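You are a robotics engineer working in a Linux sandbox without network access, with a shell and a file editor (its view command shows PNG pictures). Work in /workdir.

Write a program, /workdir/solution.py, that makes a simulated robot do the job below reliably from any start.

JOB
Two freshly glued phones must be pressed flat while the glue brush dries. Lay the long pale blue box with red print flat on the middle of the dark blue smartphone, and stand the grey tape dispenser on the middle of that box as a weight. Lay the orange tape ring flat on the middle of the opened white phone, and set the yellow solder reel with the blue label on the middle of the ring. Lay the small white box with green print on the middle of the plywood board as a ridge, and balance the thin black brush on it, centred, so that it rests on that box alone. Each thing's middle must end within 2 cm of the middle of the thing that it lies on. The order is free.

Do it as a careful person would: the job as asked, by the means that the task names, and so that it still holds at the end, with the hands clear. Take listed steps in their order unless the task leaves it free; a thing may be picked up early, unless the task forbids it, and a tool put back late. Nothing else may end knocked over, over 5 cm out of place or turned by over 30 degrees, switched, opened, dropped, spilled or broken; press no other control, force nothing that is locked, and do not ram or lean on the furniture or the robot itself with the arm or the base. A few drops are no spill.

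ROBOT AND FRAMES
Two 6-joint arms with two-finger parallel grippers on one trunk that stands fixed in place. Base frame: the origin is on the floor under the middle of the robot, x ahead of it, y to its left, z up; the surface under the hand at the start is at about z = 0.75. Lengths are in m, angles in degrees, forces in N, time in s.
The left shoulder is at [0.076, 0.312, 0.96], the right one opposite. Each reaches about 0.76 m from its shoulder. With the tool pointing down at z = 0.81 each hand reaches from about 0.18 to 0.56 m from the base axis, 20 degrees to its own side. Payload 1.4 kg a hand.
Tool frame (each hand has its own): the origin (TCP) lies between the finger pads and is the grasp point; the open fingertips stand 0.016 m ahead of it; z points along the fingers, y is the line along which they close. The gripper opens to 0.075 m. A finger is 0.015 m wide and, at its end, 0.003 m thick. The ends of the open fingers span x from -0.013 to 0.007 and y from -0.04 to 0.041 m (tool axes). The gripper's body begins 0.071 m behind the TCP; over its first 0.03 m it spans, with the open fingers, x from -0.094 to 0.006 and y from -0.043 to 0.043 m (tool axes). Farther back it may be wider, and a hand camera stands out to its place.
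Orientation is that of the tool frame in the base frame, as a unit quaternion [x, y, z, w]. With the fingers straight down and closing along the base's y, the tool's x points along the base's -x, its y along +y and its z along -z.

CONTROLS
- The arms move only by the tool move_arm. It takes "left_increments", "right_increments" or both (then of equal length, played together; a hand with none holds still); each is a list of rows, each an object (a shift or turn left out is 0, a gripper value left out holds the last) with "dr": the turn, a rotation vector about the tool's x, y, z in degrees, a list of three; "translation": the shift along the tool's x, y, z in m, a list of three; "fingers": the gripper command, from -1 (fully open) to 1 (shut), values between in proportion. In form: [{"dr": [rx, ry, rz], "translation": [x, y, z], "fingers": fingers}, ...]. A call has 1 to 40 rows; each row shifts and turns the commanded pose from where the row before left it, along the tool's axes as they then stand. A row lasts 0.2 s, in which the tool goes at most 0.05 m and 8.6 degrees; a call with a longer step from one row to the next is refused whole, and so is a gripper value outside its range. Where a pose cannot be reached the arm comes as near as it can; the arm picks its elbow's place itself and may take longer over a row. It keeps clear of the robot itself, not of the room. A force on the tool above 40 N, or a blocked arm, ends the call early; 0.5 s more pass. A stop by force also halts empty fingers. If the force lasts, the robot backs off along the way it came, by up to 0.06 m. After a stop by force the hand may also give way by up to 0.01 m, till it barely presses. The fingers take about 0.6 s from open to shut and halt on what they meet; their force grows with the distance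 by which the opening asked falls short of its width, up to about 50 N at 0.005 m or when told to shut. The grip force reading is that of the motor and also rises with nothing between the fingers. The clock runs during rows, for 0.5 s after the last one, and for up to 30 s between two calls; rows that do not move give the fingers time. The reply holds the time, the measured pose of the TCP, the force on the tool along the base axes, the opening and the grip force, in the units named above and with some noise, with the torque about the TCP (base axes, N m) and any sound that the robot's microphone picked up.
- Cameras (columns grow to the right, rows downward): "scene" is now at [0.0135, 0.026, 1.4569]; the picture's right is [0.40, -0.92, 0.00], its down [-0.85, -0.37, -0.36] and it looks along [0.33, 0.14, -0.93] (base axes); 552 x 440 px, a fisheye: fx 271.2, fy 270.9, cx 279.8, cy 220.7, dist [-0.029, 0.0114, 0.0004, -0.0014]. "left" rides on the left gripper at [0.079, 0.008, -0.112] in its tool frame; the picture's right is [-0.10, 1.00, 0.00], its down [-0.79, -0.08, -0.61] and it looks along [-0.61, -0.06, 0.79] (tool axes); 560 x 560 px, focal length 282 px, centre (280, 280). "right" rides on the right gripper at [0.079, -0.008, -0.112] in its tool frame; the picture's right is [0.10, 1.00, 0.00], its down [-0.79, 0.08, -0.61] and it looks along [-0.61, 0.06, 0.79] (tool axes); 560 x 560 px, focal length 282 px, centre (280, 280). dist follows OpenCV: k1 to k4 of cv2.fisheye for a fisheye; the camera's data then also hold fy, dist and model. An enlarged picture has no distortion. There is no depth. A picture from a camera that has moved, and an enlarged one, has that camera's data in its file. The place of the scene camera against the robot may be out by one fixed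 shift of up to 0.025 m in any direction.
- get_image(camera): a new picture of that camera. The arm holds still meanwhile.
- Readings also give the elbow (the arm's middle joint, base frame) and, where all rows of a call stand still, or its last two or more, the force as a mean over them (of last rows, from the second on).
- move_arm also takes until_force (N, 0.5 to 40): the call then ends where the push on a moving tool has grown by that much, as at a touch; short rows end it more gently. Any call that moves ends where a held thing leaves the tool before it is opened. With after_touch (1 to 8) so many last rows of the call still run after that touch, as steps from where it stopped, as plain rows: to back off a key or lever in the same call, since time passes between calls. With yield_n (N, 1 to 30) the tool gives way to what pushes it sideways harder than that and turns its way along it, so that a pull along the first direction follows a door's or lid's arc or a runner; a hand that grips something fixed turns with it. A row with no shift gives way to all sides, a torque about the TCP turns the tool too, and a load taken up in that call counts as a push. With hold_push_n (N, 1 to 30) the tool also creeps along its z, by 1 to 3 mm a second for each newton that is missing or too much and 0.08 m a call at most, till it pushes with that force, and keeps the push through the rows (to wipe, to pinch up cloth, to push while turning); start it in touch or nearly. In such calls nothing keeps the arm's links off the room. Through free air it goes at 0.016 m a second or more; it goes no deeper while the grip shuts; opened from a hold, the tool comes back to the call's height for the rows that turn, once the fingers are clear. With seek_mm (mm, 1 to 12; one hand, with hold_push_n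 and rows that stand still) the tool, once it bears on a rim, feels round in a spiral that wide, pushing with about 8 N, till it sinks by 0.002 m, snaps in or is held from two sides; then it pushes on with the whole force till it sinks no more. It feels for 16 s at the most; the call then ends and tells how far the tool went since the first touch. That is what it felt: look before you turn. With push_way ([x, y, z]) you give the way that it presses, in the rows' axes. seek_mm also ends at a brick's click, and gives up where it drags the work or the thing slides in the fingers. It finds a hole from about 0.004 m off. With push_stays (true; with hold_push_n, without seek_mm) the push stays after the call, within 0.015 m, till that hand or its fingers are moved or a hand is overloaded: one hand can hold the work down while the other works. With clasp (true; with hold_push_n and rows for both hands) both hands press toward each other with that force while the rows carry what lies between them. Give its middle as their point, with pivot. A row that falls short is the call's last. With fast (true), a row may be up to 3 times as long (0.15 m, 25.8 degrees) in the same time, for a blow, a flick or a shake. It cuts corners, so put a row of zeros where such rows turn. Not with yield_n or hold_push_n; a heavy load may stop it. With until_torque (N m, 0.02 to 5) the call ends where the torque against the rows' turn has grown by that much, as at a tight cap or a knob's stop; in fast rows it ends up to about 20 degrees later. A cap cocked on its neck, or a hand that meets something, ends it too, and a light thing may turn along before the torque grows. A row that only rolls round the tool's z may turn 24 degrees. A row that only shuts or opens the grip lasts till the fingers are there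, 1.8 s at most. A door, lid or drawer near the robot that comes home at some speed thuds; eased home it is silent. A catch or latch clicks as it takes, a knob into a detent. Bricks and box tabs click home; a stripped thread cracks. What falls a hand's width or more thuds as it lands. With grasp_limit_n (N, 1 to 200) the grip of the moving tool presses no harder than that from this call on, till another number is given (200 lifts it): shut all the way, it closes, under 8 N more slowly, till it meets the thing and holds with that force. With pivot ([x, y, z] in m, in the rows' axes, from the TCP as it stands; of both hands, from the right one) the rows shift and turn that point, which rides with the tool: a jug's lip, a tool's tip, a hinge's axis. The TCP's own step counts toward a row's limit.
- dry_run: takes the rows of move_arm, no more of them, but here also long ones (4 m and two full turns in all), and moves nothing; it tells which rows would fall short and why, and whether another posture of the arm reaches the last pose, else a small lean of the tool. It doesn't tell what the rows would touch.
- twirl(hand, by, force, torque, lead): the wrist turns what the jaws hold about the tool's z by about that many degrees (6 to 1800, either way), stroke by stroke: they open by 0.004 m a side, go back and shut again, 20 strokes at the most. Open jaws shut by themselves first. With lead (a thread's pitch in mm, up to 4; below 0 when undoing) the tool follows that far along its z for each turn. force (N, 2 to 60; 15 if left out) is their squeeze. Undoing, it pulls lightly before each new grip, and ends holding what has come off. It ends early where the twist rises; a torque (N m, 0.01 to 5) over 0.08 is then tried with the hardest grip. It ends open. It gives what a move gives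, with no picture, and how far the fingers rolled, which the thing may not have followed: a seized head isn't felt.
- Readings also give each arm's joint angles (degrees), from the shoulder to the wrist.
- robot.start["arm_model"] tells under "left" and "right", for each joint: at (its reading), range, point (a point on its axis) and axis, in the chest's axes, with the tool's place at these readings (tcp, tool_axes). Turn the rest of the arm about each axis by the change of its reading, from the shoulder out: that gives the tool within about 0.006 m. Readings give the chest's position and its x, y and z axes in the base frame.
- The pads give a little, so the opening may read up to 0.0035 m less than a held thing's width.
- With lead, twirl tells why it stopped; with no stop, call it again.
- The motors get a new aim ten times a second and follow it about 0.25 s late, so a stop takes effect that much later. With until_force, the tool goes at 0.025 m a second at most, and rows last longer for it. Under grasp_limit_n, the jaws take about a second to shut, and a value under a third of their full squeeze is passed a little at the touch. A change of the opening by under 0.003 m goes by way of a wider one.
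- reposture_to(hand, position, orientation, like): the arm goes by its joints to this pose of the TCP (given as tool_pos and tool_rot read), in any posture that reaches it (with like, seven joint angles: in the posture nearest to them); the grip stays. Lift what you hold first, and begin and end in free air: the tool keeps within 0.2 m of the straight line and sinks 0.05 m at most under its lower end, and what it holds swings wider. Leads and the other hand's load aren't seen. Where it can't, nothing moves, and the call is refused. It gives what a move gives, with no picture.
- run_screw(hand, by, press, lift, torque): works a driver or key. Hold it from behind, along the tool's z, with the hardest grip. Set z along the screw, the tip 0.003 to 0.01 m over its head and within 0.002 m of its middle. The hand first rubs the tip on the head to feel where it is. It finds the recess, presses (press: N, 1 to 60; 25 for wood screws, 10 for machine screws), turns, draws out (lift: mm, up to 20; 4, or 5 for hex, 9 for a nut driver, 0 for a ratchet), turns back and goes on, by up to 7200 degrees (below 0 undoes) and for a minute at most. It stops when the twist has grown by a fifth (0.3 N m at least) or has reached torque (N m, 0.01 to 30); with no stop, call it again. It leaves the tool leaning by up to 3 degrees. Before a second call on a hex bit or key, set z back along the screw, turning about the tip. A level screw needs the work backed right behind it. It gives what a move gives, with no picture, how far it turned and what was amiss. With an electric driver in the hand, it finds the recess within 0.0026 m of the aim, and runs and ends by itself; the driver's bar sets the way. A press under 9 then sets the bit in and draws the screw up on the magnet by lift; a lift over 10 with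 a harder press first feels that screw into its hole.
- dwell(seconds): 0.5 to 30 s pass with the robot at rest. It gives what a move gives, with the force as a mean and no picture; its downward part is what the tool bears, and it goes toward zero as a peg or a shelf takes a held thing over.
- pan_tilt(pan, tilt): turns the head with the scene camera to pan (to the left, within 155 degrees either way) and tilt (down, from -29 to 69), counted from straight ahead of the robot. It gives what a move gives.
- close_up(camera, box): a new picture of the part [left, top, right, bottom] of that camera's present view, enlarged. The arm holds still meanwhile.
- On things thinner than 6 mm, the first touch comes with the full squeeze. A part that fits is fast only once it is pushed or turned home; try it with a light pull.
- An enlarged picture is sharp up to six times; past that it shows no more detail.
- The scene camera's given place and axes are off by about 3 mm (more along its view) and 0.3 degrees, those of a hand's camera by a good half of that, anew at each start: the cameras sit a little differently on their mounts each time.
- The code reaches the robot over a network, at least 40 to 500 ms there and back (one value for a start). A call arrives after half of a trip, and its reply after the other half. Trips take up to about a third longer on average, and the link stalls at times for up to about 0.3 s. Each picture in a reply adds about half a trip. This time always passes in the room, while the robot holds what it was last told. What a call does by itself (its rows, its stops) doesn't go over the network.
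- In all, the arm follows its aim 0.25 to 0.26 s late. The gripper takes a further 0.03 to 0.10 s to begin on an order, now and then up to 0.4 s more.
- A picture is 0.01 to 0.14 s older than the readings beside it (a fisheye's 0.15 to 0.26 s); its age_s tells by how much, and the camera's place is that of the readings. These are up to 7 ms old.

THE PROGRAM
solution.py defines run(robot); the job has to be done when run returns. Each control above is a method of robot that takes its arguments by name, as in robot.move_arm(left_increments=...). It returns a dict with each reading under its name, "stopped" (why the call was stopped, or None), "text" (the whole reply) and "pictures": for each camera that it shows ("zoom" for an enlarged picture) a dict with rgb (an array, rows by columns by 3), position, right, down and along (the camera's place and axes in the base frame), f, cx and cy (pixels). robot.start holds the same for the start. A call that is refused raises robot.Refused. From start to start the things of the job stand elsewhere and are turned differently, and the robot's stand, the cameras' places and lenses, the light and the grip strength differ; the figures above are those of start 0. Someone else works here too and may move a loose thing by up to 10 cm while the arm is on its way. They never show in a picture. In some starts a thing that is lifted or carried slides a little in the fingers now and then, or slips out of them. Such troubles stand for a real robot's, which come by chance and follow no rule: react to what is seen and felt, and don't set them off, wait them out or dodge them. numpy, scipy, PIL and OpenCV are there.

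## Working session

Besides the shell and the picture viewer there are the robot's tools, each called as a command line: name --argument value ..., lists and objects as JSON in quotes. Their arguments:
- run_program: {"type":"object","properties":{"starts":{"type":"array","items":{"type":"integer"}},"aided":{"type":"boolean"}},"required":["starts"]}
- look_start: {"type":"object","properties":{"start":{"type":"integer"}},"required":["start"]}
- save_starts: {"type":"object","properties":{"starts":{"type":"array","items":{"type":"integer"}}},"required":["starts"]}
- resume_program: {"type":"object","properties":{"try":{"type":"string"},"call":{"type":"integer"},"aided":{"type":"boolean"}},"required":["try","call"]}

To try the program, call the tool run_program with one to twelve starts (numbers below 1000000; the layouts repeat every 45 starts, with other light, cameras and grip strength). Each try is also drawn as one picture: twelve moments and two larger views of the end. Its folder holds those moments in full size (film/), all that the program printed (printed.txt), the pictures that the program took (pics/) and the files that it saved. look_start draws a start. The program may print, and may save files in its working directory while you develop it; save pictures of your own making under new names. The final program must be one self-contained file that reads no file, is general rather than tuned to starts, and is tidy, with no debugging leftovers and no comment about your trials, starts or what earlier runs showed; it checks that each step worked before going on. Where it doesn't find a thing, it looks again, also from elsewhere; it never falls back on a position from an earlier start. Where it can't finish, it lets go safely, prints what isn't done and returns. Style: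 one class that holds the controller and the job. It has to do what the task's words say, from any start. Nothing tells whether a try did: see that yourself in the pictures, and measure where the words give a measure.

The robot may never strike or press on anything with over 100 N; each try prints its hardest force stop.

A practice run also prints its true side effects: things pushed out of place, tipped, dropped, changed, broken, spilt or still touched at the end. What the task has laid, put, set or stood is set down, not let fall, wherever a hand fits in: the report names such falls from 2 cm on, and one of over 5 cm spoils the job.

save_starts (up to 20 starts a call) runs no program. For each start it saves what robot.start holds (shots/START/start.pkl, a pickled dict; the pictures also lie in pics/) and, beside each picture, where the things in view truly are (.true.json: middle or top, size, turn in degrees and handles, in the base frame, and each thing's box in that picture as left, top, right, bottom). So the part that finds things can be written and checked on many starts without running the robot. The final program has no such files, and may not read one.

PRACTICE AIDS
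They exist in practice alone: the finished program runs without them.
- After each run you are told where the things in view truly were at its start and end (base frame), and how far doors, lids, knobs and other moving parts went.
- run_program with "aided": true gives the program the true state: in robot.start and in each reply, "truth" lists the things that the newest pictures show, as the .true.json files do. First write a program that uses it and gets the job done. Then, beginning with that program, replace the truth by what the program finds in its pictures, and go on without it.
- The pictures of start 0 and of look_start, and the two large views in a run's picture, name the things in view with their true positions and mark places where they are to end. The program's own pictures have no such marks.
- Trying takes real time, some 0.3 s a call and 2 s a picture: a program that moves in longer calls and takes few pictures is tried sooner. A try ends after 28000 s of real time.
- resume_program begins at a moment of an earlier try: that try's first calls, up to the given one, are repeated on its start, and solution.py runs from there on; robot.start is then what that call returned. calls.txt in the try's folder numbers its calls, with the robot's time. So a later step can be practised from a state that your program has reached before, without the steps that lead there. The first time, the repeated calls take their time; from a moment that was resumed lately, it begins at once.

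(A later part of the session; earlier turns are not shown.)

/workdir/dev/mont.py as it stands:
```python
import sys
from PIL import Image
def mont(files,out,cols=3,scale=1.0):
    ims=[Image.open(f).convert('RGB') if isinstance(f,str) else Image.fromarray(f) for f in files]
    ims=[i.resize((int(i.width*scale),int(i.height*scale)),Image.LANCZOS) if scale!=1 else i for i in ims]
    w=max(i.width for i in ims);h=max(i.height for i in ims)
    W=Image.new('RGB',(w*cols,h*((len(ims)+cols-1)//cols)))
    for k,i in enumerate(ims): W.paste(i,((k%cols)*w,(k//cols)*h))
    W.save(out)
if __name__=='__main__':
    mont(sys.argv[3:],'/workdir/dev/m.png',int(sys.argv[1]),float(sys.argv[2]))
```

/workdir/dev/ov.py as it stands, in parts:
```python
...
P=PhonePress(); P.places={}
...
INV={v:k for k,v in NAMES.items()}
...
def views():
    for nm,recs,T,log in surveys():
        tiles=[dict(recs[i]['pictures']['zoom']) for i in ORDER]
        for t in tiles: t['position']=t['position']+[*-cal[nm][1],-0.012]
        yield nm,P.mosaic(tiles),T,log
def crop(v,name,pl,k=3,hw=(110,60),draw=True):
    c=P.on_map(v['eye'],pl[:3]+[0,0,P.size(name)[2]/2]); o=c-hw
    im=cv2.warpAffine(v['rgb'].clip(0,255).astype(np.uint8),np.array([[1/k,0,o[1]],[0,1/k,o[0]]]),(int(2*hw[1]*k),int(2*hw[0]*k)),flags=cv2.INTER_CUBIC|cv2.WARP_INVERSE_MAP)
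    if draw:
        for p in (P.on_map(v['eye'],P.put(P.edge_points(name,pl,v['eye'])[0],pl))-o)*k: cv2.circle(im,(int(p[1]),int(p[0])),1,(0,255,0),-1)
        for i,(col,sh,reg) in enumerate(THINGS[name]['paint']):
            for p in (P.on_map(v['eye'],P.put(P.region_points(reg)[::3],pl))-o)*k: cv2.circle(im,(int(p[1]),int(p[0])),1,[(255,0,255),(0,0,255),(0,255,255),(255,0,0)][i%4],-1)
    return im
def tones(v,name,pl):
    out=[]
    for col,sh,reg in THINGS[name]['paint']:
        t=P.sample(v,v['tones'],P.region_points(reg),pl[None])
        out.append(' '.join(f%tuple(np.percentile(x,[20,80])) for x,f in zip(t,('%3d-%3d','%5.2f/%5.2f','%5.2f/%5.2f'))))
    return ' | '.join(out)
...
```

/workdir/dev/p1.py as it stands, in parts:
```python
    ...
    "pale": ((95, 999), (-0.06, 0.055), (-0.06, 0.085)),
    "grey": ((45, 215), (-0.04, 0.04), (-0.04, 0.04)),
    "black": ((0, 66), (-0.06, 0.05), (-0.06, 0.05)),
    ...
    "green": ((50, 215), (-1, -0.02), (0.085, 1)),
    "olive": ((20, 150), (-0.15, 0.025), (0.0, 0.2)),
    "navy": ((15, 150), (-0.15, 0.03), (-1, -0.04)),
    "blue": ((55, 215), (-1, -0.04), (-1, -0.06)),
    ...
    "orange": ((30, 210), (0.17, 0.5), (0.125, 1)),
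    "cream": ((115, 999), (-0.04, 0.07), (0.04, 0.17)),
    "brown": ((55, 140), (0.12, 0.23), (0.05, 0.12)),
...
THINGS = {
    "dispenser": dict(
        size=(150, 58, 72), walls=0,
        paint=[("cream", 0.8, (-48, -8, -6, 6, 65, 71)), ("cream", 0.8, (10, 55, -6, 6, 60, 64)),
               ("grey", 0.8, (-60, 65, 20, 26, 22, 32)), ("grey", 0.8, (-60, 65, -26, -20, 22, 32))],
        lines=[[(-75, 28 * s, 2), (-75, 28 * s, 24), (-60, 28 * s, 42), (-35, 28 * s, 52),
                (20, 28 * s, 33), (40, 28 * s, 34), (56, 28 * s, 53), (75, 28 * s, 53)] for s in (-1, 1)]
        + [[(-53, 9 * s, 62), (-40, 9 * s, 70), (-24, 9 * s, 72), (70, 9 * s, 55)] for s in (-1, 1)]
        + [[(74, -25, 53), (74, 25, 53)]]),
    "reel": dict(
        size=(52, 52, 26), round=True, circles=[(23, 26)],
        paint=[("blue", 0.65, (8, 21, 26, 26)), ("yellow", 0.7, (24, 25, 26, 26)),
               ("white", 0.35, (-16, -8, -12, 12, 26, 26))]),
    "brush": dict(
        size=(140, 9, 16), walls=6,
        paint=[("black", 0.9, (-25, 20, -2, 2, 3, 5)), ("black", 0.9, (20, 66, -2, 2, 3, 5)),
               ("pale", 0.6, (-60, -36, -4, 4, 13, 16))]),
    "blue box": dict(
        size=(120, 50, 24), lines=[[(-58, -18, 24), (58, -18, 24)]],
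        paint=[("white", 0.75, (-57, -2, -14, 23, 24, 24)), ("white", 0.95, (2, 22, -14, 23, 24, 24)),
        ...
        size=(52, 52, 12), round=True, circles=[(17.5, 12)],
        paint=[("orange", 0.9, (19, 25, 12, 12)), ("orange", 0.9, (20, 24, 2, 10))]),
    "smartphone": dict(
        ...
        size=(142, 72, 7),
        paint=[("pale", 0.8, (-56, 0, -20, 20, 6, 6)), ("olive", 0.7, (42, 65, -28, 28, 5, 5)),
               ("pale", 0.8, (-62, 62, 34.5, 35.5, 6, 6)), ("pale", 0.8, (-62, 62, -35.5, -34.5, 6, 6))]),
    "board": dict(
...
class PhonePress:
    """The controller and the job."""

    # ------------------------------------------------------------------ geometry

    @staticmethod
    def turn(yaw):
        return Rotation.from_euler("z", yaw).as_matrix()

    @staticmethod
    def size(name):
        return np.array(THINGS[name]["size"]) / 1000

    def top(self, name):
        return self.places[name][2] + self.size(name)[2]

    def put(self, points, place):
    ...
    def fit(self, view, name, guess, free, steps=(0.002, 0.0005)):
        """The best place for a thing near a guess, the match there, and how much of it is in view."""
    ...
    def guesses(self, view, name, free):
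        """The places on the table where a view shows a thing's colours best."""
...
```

View /workdir/dev/m2.png

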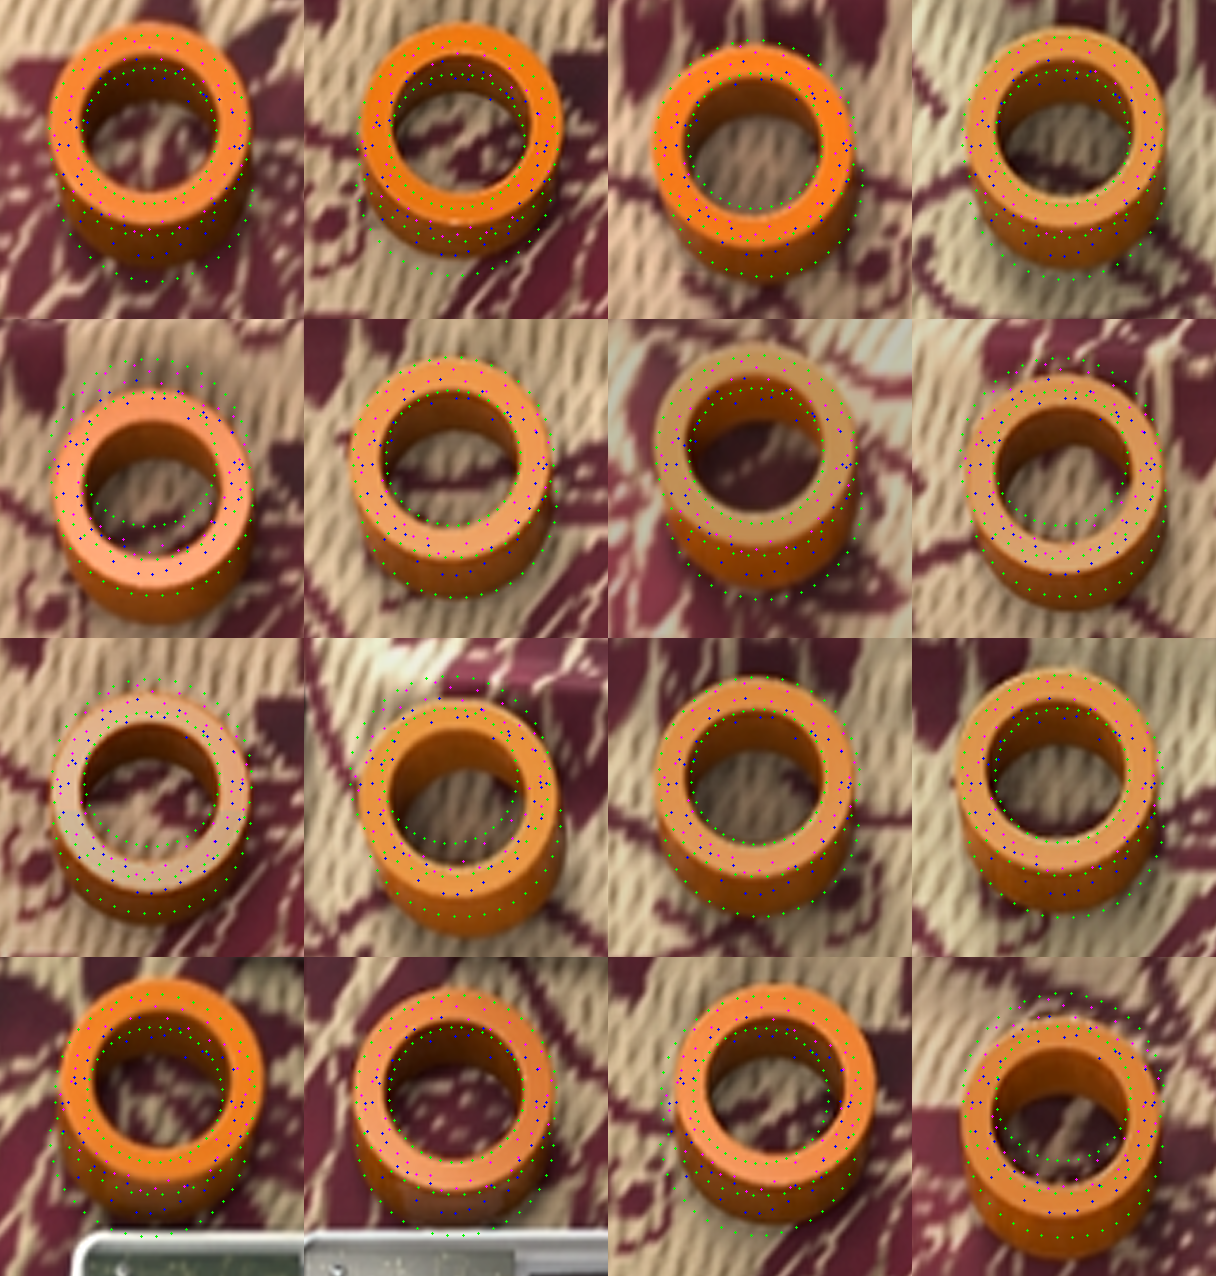

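View /workdir/dev/m.png

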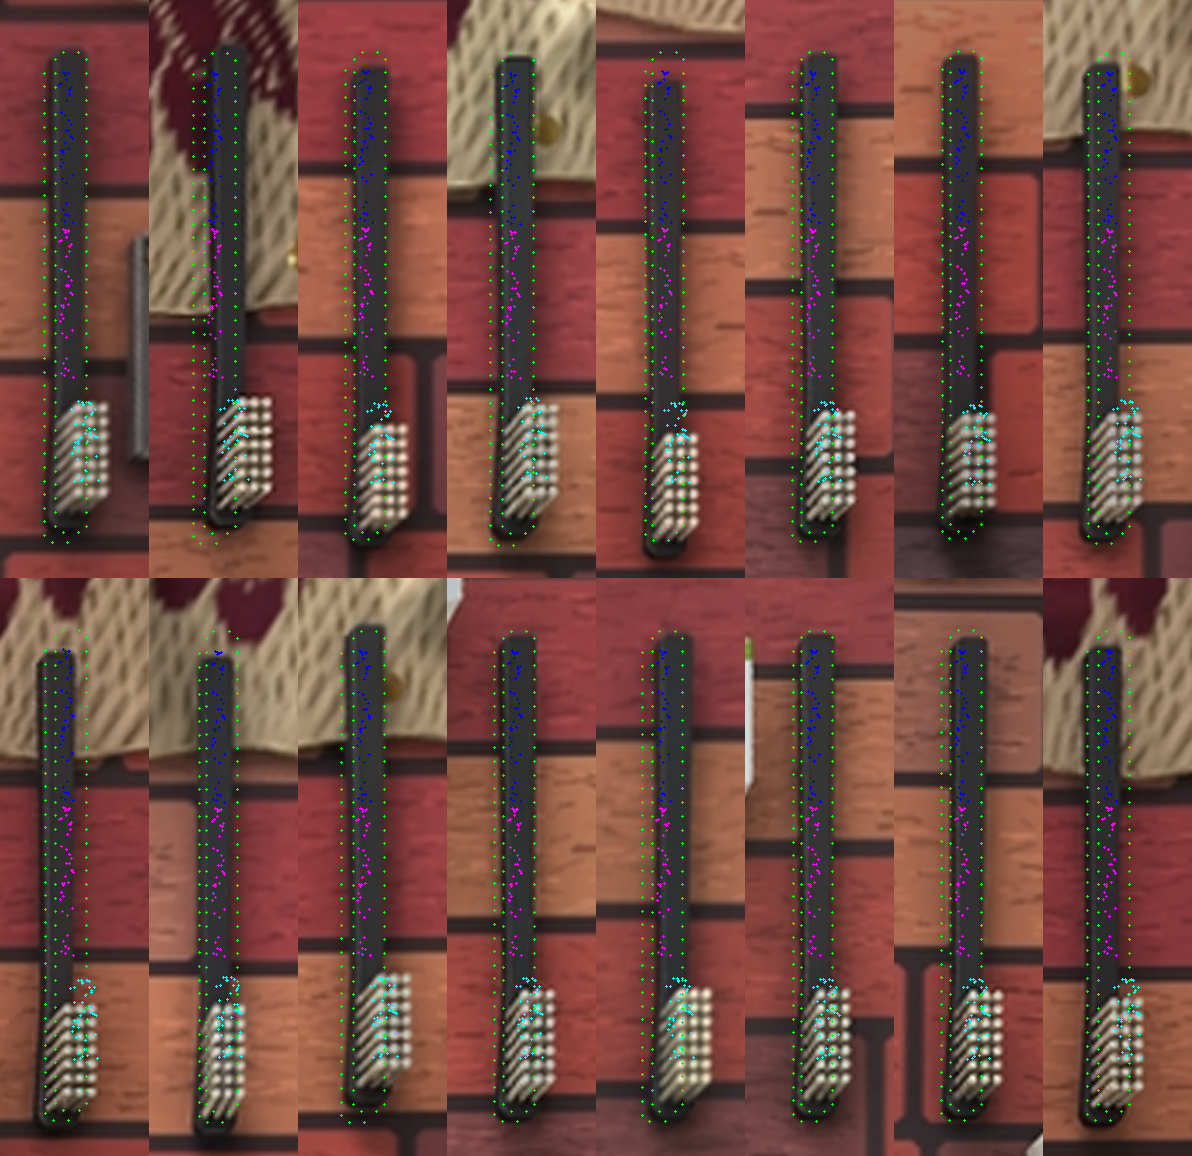

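```bash
cd /workdir && python3 - <<'EOF'
s=open('dev/p1.py').read()
a=s.index('    "dispenser": dict('); b=s.index('    "reel": dict(')
s=s[:a]+'''    "dispenser": dict(
        size=(150, 58, 72), walls=0,
        paint=[("cream", 0.7, (-48, -12, -6, 6, 67, 71)), ("cream", 0.85, (10, 60, -6, 6, 58, 63)),
               ("grey", 0.8, (68, 73, 13, 25, 52, 53)), ("grey", 0.8, (68, 73, -25, -13, 52, 53)),
               ("grey", 0.55, (-70, 60, -26, 26, 5, 25))],
        lines=[[(-72, 27 * s, 24), (-60, 27 * s, 42), (-35, 27 * s, 52), (20, 27 * s, 33), (40, 27 * s, 34),
                (56, 27 * s, 53), (74, 27 * s, 53)] for s in (-1, 1)]
        + [[(-53, 9.5 * s, 62), (-40, 9.5 * s, 70), (-24, 9.5 * s, 72), (70, 9.5 * s, 55)] for s in (-1, 1)]
        + [[(75, -25, 53), (75, 25, 53)]]),
'''+s[b:]
a=s.index('    "brush": dict('); b=s.index('    "blue box": dict(')
s=s[:a]+'''    "brush": dict(
        size=(140, 9, 16), walls=5,
        paint=[("black", 0.9, (-25, 20, -2, 2, 3, 5)), ("black", 0.9, (20, 66, -2, 2, 3, 5)),
               ("pale", 0.45, (-64, -40, -3, 3, 12, 16)),
               ("not black", 0.6, (-30, 70, 9, 13, 3, 3)), ("not black", 0.6, (-30, 70, -13, -9, 3, 3))]),
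'''+s[b:]
s=s.replace('''paint=[("orange", 0.9, (19, 25, 12, 12)), ("orange", 0.9, (20, 24, 2, 10))]),''','''paint=[("amber", 0.85, (19, 25, 12, 12)), ("orange", 0.35, (26, 26, 2, 9)),
               ("orange", 0.3, (17.5, 17.5, 2, 9))]),''')
s=s.replace('''    "cream": ((115, 999), (-0.04, 0.07), (0.04, 0.17)),''','''    "amber": ((70, 235), (0.055, 0.5), (0.055, 1)),
    "cream": ((135, 999), (-0.05, 0.075), (0.02, 0.17)),''')
s=s.replace('"grey": ((45, 215), (-0.04, 0.04), (-0.04, 0.04))','"grey": ((45, 235), (-0.04, 0.055), (-0.04, 0.035))')
s=s.replace('''    @staticmethod
    def colour(view, name):
        """How well each pixel of a view fits a colour, from 0 to 1."""
''','''    def colour(self, view, name):
        """How well each pixel of a view fits a colour, from 0 to 1."""
        if name.startswith("not "):
            return 1 - self.colour(view, name[4:])
''')
open('dev/p1.py','w').write(s)
EOF
cat > dev/t2.py <<'EOF'
from ov import *
names=sys.argv[1].split(',') if len(sys.argv)>1 else list(INV)
for nm,v,T,log in views():
    t0=time.time(); free=v['shown'].astype(np.float32)
    out=[]
    for n in names:
        f=[P.fit(v,n,g,free) for g in P.guesses(v,n,free)]
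        c=np.array(T[INV[n]]['centre'])
        good=[x for x in f if np.linalg.norm(x[0][:2]-c[:2])<0.04]; bad=[x for x in f if np.linalg.norm(x[0][:2]-c[:2])>=0.04]
        g=max(good,key=lambda x:.5*x[3]+x[4]) if good else None; b=max(bad,key=lambda x:x[1]) if bad else None
        out.append('%s'%('%3d %3d %4d p%2d e%2d'%(*((g[0][:2]-c[:2])*1000),np.degrees(g[0][3]),min(99,g[3]*100),g[4]*100) if g else ' NONE ')+(' x p%2d e%2d'%(min(99,b[3]*100),b[4]*100) if b else '          '))
    print(nm[-3:],'|'.join(out),round(time.time()-t0))
EOF
python3 dev/t2.py "dispenser,ring,brush,white phone"; grep -A12 -h "black board brush" shots/4/pics/000_scene.true.json | tr -d ' \n' | head -c 600
```

```text
rt0   0   0    0 p99 e37 x p88 e 9|  3   0   87 p99 e58 x p69 e 3|  2   0    0 p99 e36 x p79 e46|  3   0   89 p99 e52 x p84 e 6 6
t13   6   1    0 p99 e38 x p97 e 4|  4  -1  180 p99 e60          |  8  -3    0 p99 e36 x p81 e48|  5  -1   90 p99 e51 x p79 e10 5
rt4  -2   2    0 p99 e42 x p94 e 7| -1   1  272 p99 e58          | -4  -1    0 p99 e35 x p85 e46| -1   0   90 p99 e57 x p69 e30 5
rt8  11   3    1 p99 e40          |  2   0  239 p99 e61          | -3   0    0 p97 e37 x p98 e39|  2   0   89 p99 e52 x p99 e19 5
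101  -5  -2    0 p99 e39 x p96 e 7| -7  -1  180 p99 e58          | -6   0    0 p99 e37 x p84 e42| -7   0   90 p96 e50 x p63 e13 5
102  -1   0    0 p99 e37 x p86 e 8|  0   0  180 p99 e55          |  0  -1    0 p95 e37 x p94 e38|  1   0   90 p99 e54 x p70 e20 5
106   9   5    1 p99 e39 x p91 e 6|  3   0  150 p99 e59          |  5   0    0 p99 e35 x p85 e36|  2   0   90 p99 e52 x p77 e34 5
111  -4  -3    0 p99 e40 x p89 e 7| -4   0  152 p99 e56          |  0   2    0 p99 e37 x p99 e36| -3   0   90 p99 e43 x p93 e 5 5
118   4   5    2 p99 e39 x p94 e 5| -3   0  239 p99 e52          | -4   3    0 p99 e37 x p71 e21| -6   0   89 p99 e49           5
120  -5  -4    0 p99 e34 x p89 e 8| -5  -2    0 p99 e59          | -7   1    0 p99 e39 x p82 e30| -4   0   90 p99 e47 x p97 e22 5
126  -2   0    0 p99 e39 x p89 e 6|  0   1   92 p99 e60          |  3   0    0 p99 e37 x p96 e37|  2   0   90 p99 e49 x p90 e20 6
129   2   3    0 p99 e40 x p79 e13|  1   1   90 p99 e58          |  0   0    0 p99 e42 x p99 e36|  1   1   90 p99 e58 x p99 e22 6
130   7   2    0 p99 e38 x p79 e16|  4  -1  210 p99 e58          |  4  -3    0 p99 e37 x p99 e45|  4  -1   89 p99 e59 x p97 e24 5
131  -4   1    1 p99 e37 x p88 e12|  1   0   90 p99 e60 x p55 e 7|  0  -1    0 p98 e36 x p99 e42| NONE  x p90 e33 5
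t92   6  -1    0 p99 e42 x p78 e17|  2  -3  122 p99 e59          |  0  -1   -1 p99 e38 x p99 e28|  1  -3   88 p99 e51 x p75 e22 5
t96  -7  -2    0 p99 e44 x p96 e 5| -6   1   87 p99 e56          | -1   1    0 p99 e40 x p82 e39| -3   0   89 p99 e50 x p82 e28 5
{"time_s":0.0,"things":[{"name":"bluecablebox","centre":[0.42,0.248,0.762],"size":[0.12,0.05,0.024],"yaw":90.0,"tilt":0,"foot_top_z":[0.75,0.774],"box":[135,296,178,330]},{"name":"bluesmartphone","centre":[0.51,0.168,0.754],"size":[0.076,0.009,0.158],"yaw":-180.0,"tilt":90,"foot_top_z":[0.75,0.759],"box":[155,266,205,303]},{"name":"tapedispenser","centre":[0.374,0.38,0.786],"size":[0.15,0.058,0.072],"yaw":-180.0,"tilt":0,"foot_top_z":[0.75,0.822],"box":[100,301,137,362]},{"name":"heattaperoll","centre":[0.615,0.14,0.756],"size":[0.052,0.052,0.012],"yaw":-126.0,"tilt":0,"foot_top_z":[0.75,0.762
```

```bash
cd /workdir && cat > dev/t4.py <<'EOF'
from ov import *
ims=[];ims2=[]
for nm,v,T,log in views():
    free=v['shown'].astype(np.float32)
    n='brush'
    f=[P.fit(v,n,g,free) for g in P.guesses(v,n,free)]
    c=np.array(T[INV[n]]['centre'])
    bad=[x for x in f if np.linalg.norm(x[0][:2]-c[:2])>=0.04]
    b=max(bad,key=lambda x:x[1])
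    if nm[-3:] in ('rt0','rt8','102','111','129','130','131','t92'): ims.append(crop(v,n,b[0],1.8,(85,85))); print(nm,tones(v,n,b[0]))
    if nm[-3:] in ('rt0','101','118','131'):
        pl=np.array([*T[INV['white phone']]['centre'][:2],.75,np.pi/2]); ims2.append(crop(v,'white phone',pl,1.8,(85,85))); print(nm,'phone',tones(v,'white phone',pl))
mont(ims+ims2,'dev/m.png',4)
EOF
python3 dev/t4.py
```

```text
007_start0  29- 97  0.01/ 0.03 -0.00/ 0.02 |  23- 64  0.01/ 0.03  0.00/ 0.02 |  88-101  0.00/ 0.01  0.05/ 0.06 | 125-179  0.02/ 0.04 -0.01/-0.01 |  55- 85  0.02/ 0.08  0.02/ 0.06
007_start0 phone 160-198  0.03/ 0.04 -0.01/-0.01 |  89-103  0.00/ 0.01  0.04/ 0.05 |  84-148  0.01/ 0.02  0.00/ 0.03 | 137-157  0.01/ 0.01 -0.01/ 0.00
007_start8  26- 33 -0.03/ 0.02 -0.04/-0.02 |  34- 37  0.01/ 0.03 -0.03/-0.02 |  65-132 -0.05/ 0.04 -0.05/ 0.07 |  72- 95  0.05/ 0.23 -0.02/ 0.02 |  78- 93 -0.03/-0.02 -0.12/-0.06
008_start101 phone 161-197  0.03/ 0.05 -0.01/-0.00 |  91-110  0.02/ 0.03  0.04/ 0.05 |  41-104  0.02/ 0.03 -0.01/ 0.04 |  65-133  0.07/ 0.29 -0.04/ 0.06
008_start102  24- 38  0.01/ 0.05 -0.03/-0.02 |  28- 43 -0.02/ 0.02 -0.05/-0.02 |  54-141  0.05/ 0.06  0.06/ 0.07 |  64-117  0.08/ 0.17  0.01/ 0.08 |  69- 92 -0.02/-0.00 -0.17/-0.03
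008_start111  29- 40 -0.03/ 0.03 -0.04/-0.01 |  34- 42  0.01/ 0.04 -0.02/-0.00 | 132-159  0.05/ 0.06  0.06/ 0.07 |  84- 90  0.06/ 0.06 -0.01/-0.01 |  64- 84 -0.01/ 0.00 -0.21/-0.09
008_start118 phone 159-192  0.03/ 0.04 -0.01/-0.00 |  70- 88  0.00/ 0.01  0.05/ 0.07 |  66- 94  0.00/ 0.03  0.00/ 0.05 |  64-140  0.07/ 0.30 -0.03/ 0.06
008_start129  30- 37 -0.02/ 0.02 -0.03/-0.01 |  36- 40  0.01/ 0.02 -0.02/-0.01 | 143-172  0.03/ 0.04  0.07/ 0.07 |  80- 86  0.05/ 0.05 -0.02/-0.01 |  73-100 -0.02/-0.02 -0.14/-0.05
008_start130  28- 47  0.02/ 0.03 -0.03/-0.02 |  21- 35  0.01/ 0.02 -0.04/-0.02 |  53-155  0.04/ 0.05  0.05/ 0.07 | 105-115  0.13/ 0.16  0.08/ 0.08 |  95-149 -0.05/-0.02 -0.05/-0.02
008_start131  40- 46  0.03/ 0.04 -0.02/-0.01 |  35- 51  0.03/ 0.04 -0.01/-0.00 | 101-137 -0.03/ 0.00 -0.05/-0.02 |  97-134 -0.03/ 0.01 -0.04/-0.02 | 105-115  0.14/ 0.17  0.05/ 0.08
008_start131 phone 152-204  0.02/ 0.03 -0.00/ 0.00 | 156-216  0.00/ 0.01  0.01/ 0.02 | 178-207 -0.00/ 0.00  0.01/ 0.01 | 149-182 -0.00/ 0.00  0.00/ 0.01
008_start92  51- 53 -0.00/ 0.00 -0.01/-0.00 |  52- 53 -0.00/ 0.00 -0.01/-0.00 | 101-126  0.05/ 0.06  0.07/ 0.08 |  96-107  0.16/ 0.18  0.04/ 0.07 |  97-115  0.16/ 0.18  0.04/ 0.07
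```

View /workdir/dev/m.png

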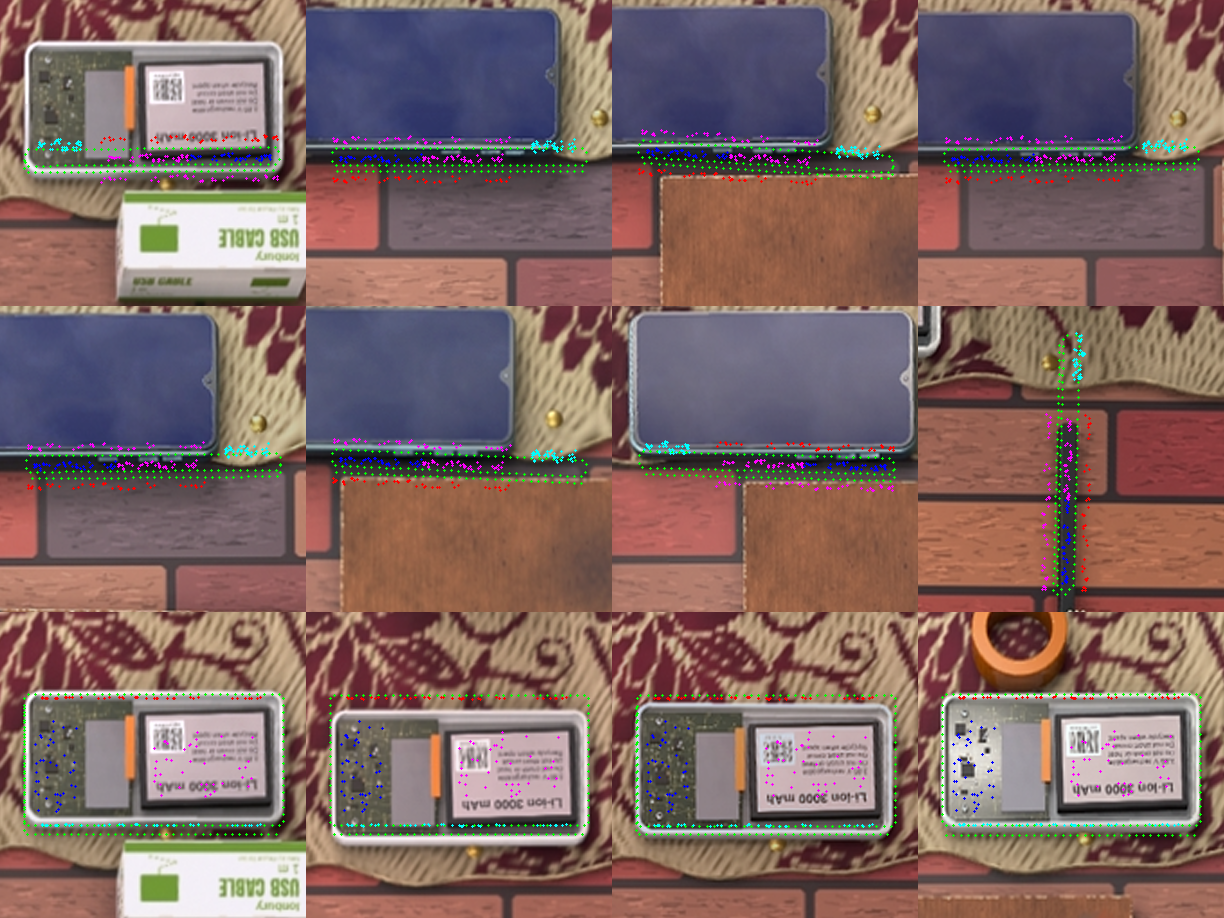

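```bash
cd /workdir && python3 - <<'EOF'
s=open('dev/p1.py').read()
s=s.replace('''("pale", 0.45, (-64, -40, -3, 3, 12, 16)),
''','''("pale", 0.45, (-64, -40, -3, 3, 12, 16)), ("black", 0.25, (-70, -32, -4, 4, 2, 5)),
''')
s=s.replace('''paint=[("pale", 0.8, (-56, 0, -20, 20, 6, 6)), ("olive", 0.7, (42, 65, -28, 28, 5, 5)),
''','''paint=[("grey", 0.85, (-56, 0, -20, 20, 6, 6)), ("grey", 0.85, (18, 36, -20, 20, 6, 6)),
               ("amber", 0.5, (10, 15, -22, 4, 6, 6)), ("not amber", 0.85, (42, 65, -28, 28, 5, 5)),
''')
s=s.replace('''    "olive": ((20, 150), (-0.15, 0.025), (0.0, 0.2)),\n''','')
open('dev/p1.py','w').write(s)
EOF
python3 dev/t2.py "brush,white phone,smartphone,reel,board"
```

```text
rt0   6   0    0 p99 e35 x p79 e 8|  3   0   89 p99 e52 x p71 e14| -1   1  269 p99 e46          |-12   0   29 p99 e61 x p48 e12|  0   0  273 p99 e42           6
t13   8  -3    0 p99 e36 x p82 e48|  5  -1   90 p99 e51 x p67 e 6|  3   0  270 p99 e53          |-11  -3    0 p99 e63          |  1  -1  151 p99 e50           7
rt4  -3  -1    0 p99 e34 x p81 e47| -1   0   90 p99 e57 x p70 e11| -5   0  270 p99 e50          |-16  -1   29 p99 e61 x p67 e11| -4   0  347 p99 e46           7
rt8   1   0    0 p97 e39 x p98 e39|  2   0   89 p99 e52 x p74 e11|  0   0   90 p99 e48          |-13  -1   29 p99 e62 x p68 e18|  1   0  276 p99 e41           7
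101  -2   1    0 p97 e36 x p60 e43| -7   0   90 p98 e50 x p71 e10|-10  -2   90 p99 e49          |-21   0   27 p99 e61 x p42 e16| -6  -1  352 p99 e45           7
102   0  -1    0 p96 e37 x p94 e38|  1   0   90 p99 e54          | -4  -1   90 p99 e47          |-13  -1   29 p99 e62          |  0   0   90 p99 e44           7
106   0   0    0 p99 e36 x p82 e15|  2   0   90 p99 e52 x p64 e10| -1  -1   90 p99 e49          |-15  -1  332 p54 e49 x p67 e13|  0   0  130 p99 e46           6
111   0   2    0 p99 e37 x p89 e41| -3   0   90 p99 e43 x p60 e26| -5  -1  270 p99 e47          |-16   1   29 p99 e60          |  0   0    0 p99 e50           7
118  -4   3    0 p99 e37 x p56 e23| -6   0   89 p99 e49 x p69 e10| -5  -2   89 p99 e47          |-19   1    0 p99 e60          | -2   1   38 p99 e44           7
120  -7   2    0 p99 e38 x p96 e14| -4   0   90 p99 e47 x p64 e15| -8  -3  270 p99 e48          |-20   0   27 p99 e62          | -5   0   90 p99 e42           6
126   3   0    0 p99 e37 x p91 e41|  2   0   90 p99 e49 x p67 e 3| -3   1  270 p99 e50          |-12   0   27 p99 e62 x p44 e32|  0  -1   86 p99 e48           7
129   0   0    0 p99 e42 x p99 e39|  1   1   90 p99 e58 x p69 e10| -2   1   90 p99 e46          |-13   0    0 p83 e64 x p46 e22|  0   0   88 p99 e42           7
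130   4  -2    0 p99 e37 x p99 e45|  4  -1   89 p99 e59 x p71 e 5|  1   0  269 p99 e53          |-12  -3   27 p99 e62          |  1  -1  269 p99 e39           7
131   6   0    0 p94 e33 x p99 e41|  2   0   90 p99 e52          | -3   0   90 p99 e48          |-13   0   29 p99 e63          |  0   0   89 p99 e40           7
t92   4  -1   -1 p99 e37 x p90 e35|  1  -3   88 p99 e51          |  1  -2   89 p99 e49          |-15  -3   29 p99 e65          |  1   0   77 p99 e49           6
t96  -1   2    0 p99 e40 x p81 e41| -3   0   89 p99 e50 x p69 e 6| -7   0   90 p99 e48          |-18   1    2 p99 e62          | -3   1   83 p99 e41           7
```

```bash
cd /workdir && ls runs/005_start0/pics runs/006_start0/pics runs/007_start4/pics | grep -v json | tr '\n' ' '; python3 dev/mont.py 3 0.8 start0/pics/000_right.png $(ls runs/006_start0/pics/*zoom*.png | head -5)
```

```text
runs/005_start0/pics: 000_left.png 000_right.png 000_scene.png 004_scene.png 005_zoom.png 006_zoom.png 007_zoom.png 008_zoom.png 009_zoom.png 010_zoom.png  runs/006_start0/pics: 000_left.png 000_right.png 000_scene.png 018_zoom.png 020_left.png  runs/007_start4/pics: 000_left.png 000_right.png 000_scene.png 005_scene.png 006_zoom.png 007_zoom.png 008_zoom.png 009_zoom.png 010_zoom.png 011_zoom.png 014_left.png 016_left.png 019_left.png 021_left.png 024_left.png 026_left.png 029_zoom.png 031_zoom.png 036_right.png 039_right.png 041_right.png 044_right.png 046_right.png 049_right.png 
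```

```bash
cd /workdir && python3 dev/mont.py 3 0.8 start0/pics/000_right.png runs/006_start0/pics/018_zoom.png runs/006_start0/pics/020_left.png runs/007_start4/pics/029_zoom.png runs/007_start4/pics/031_zoom.png runs/007_start4/pics/041_right.png
```

```text
(no output)
```

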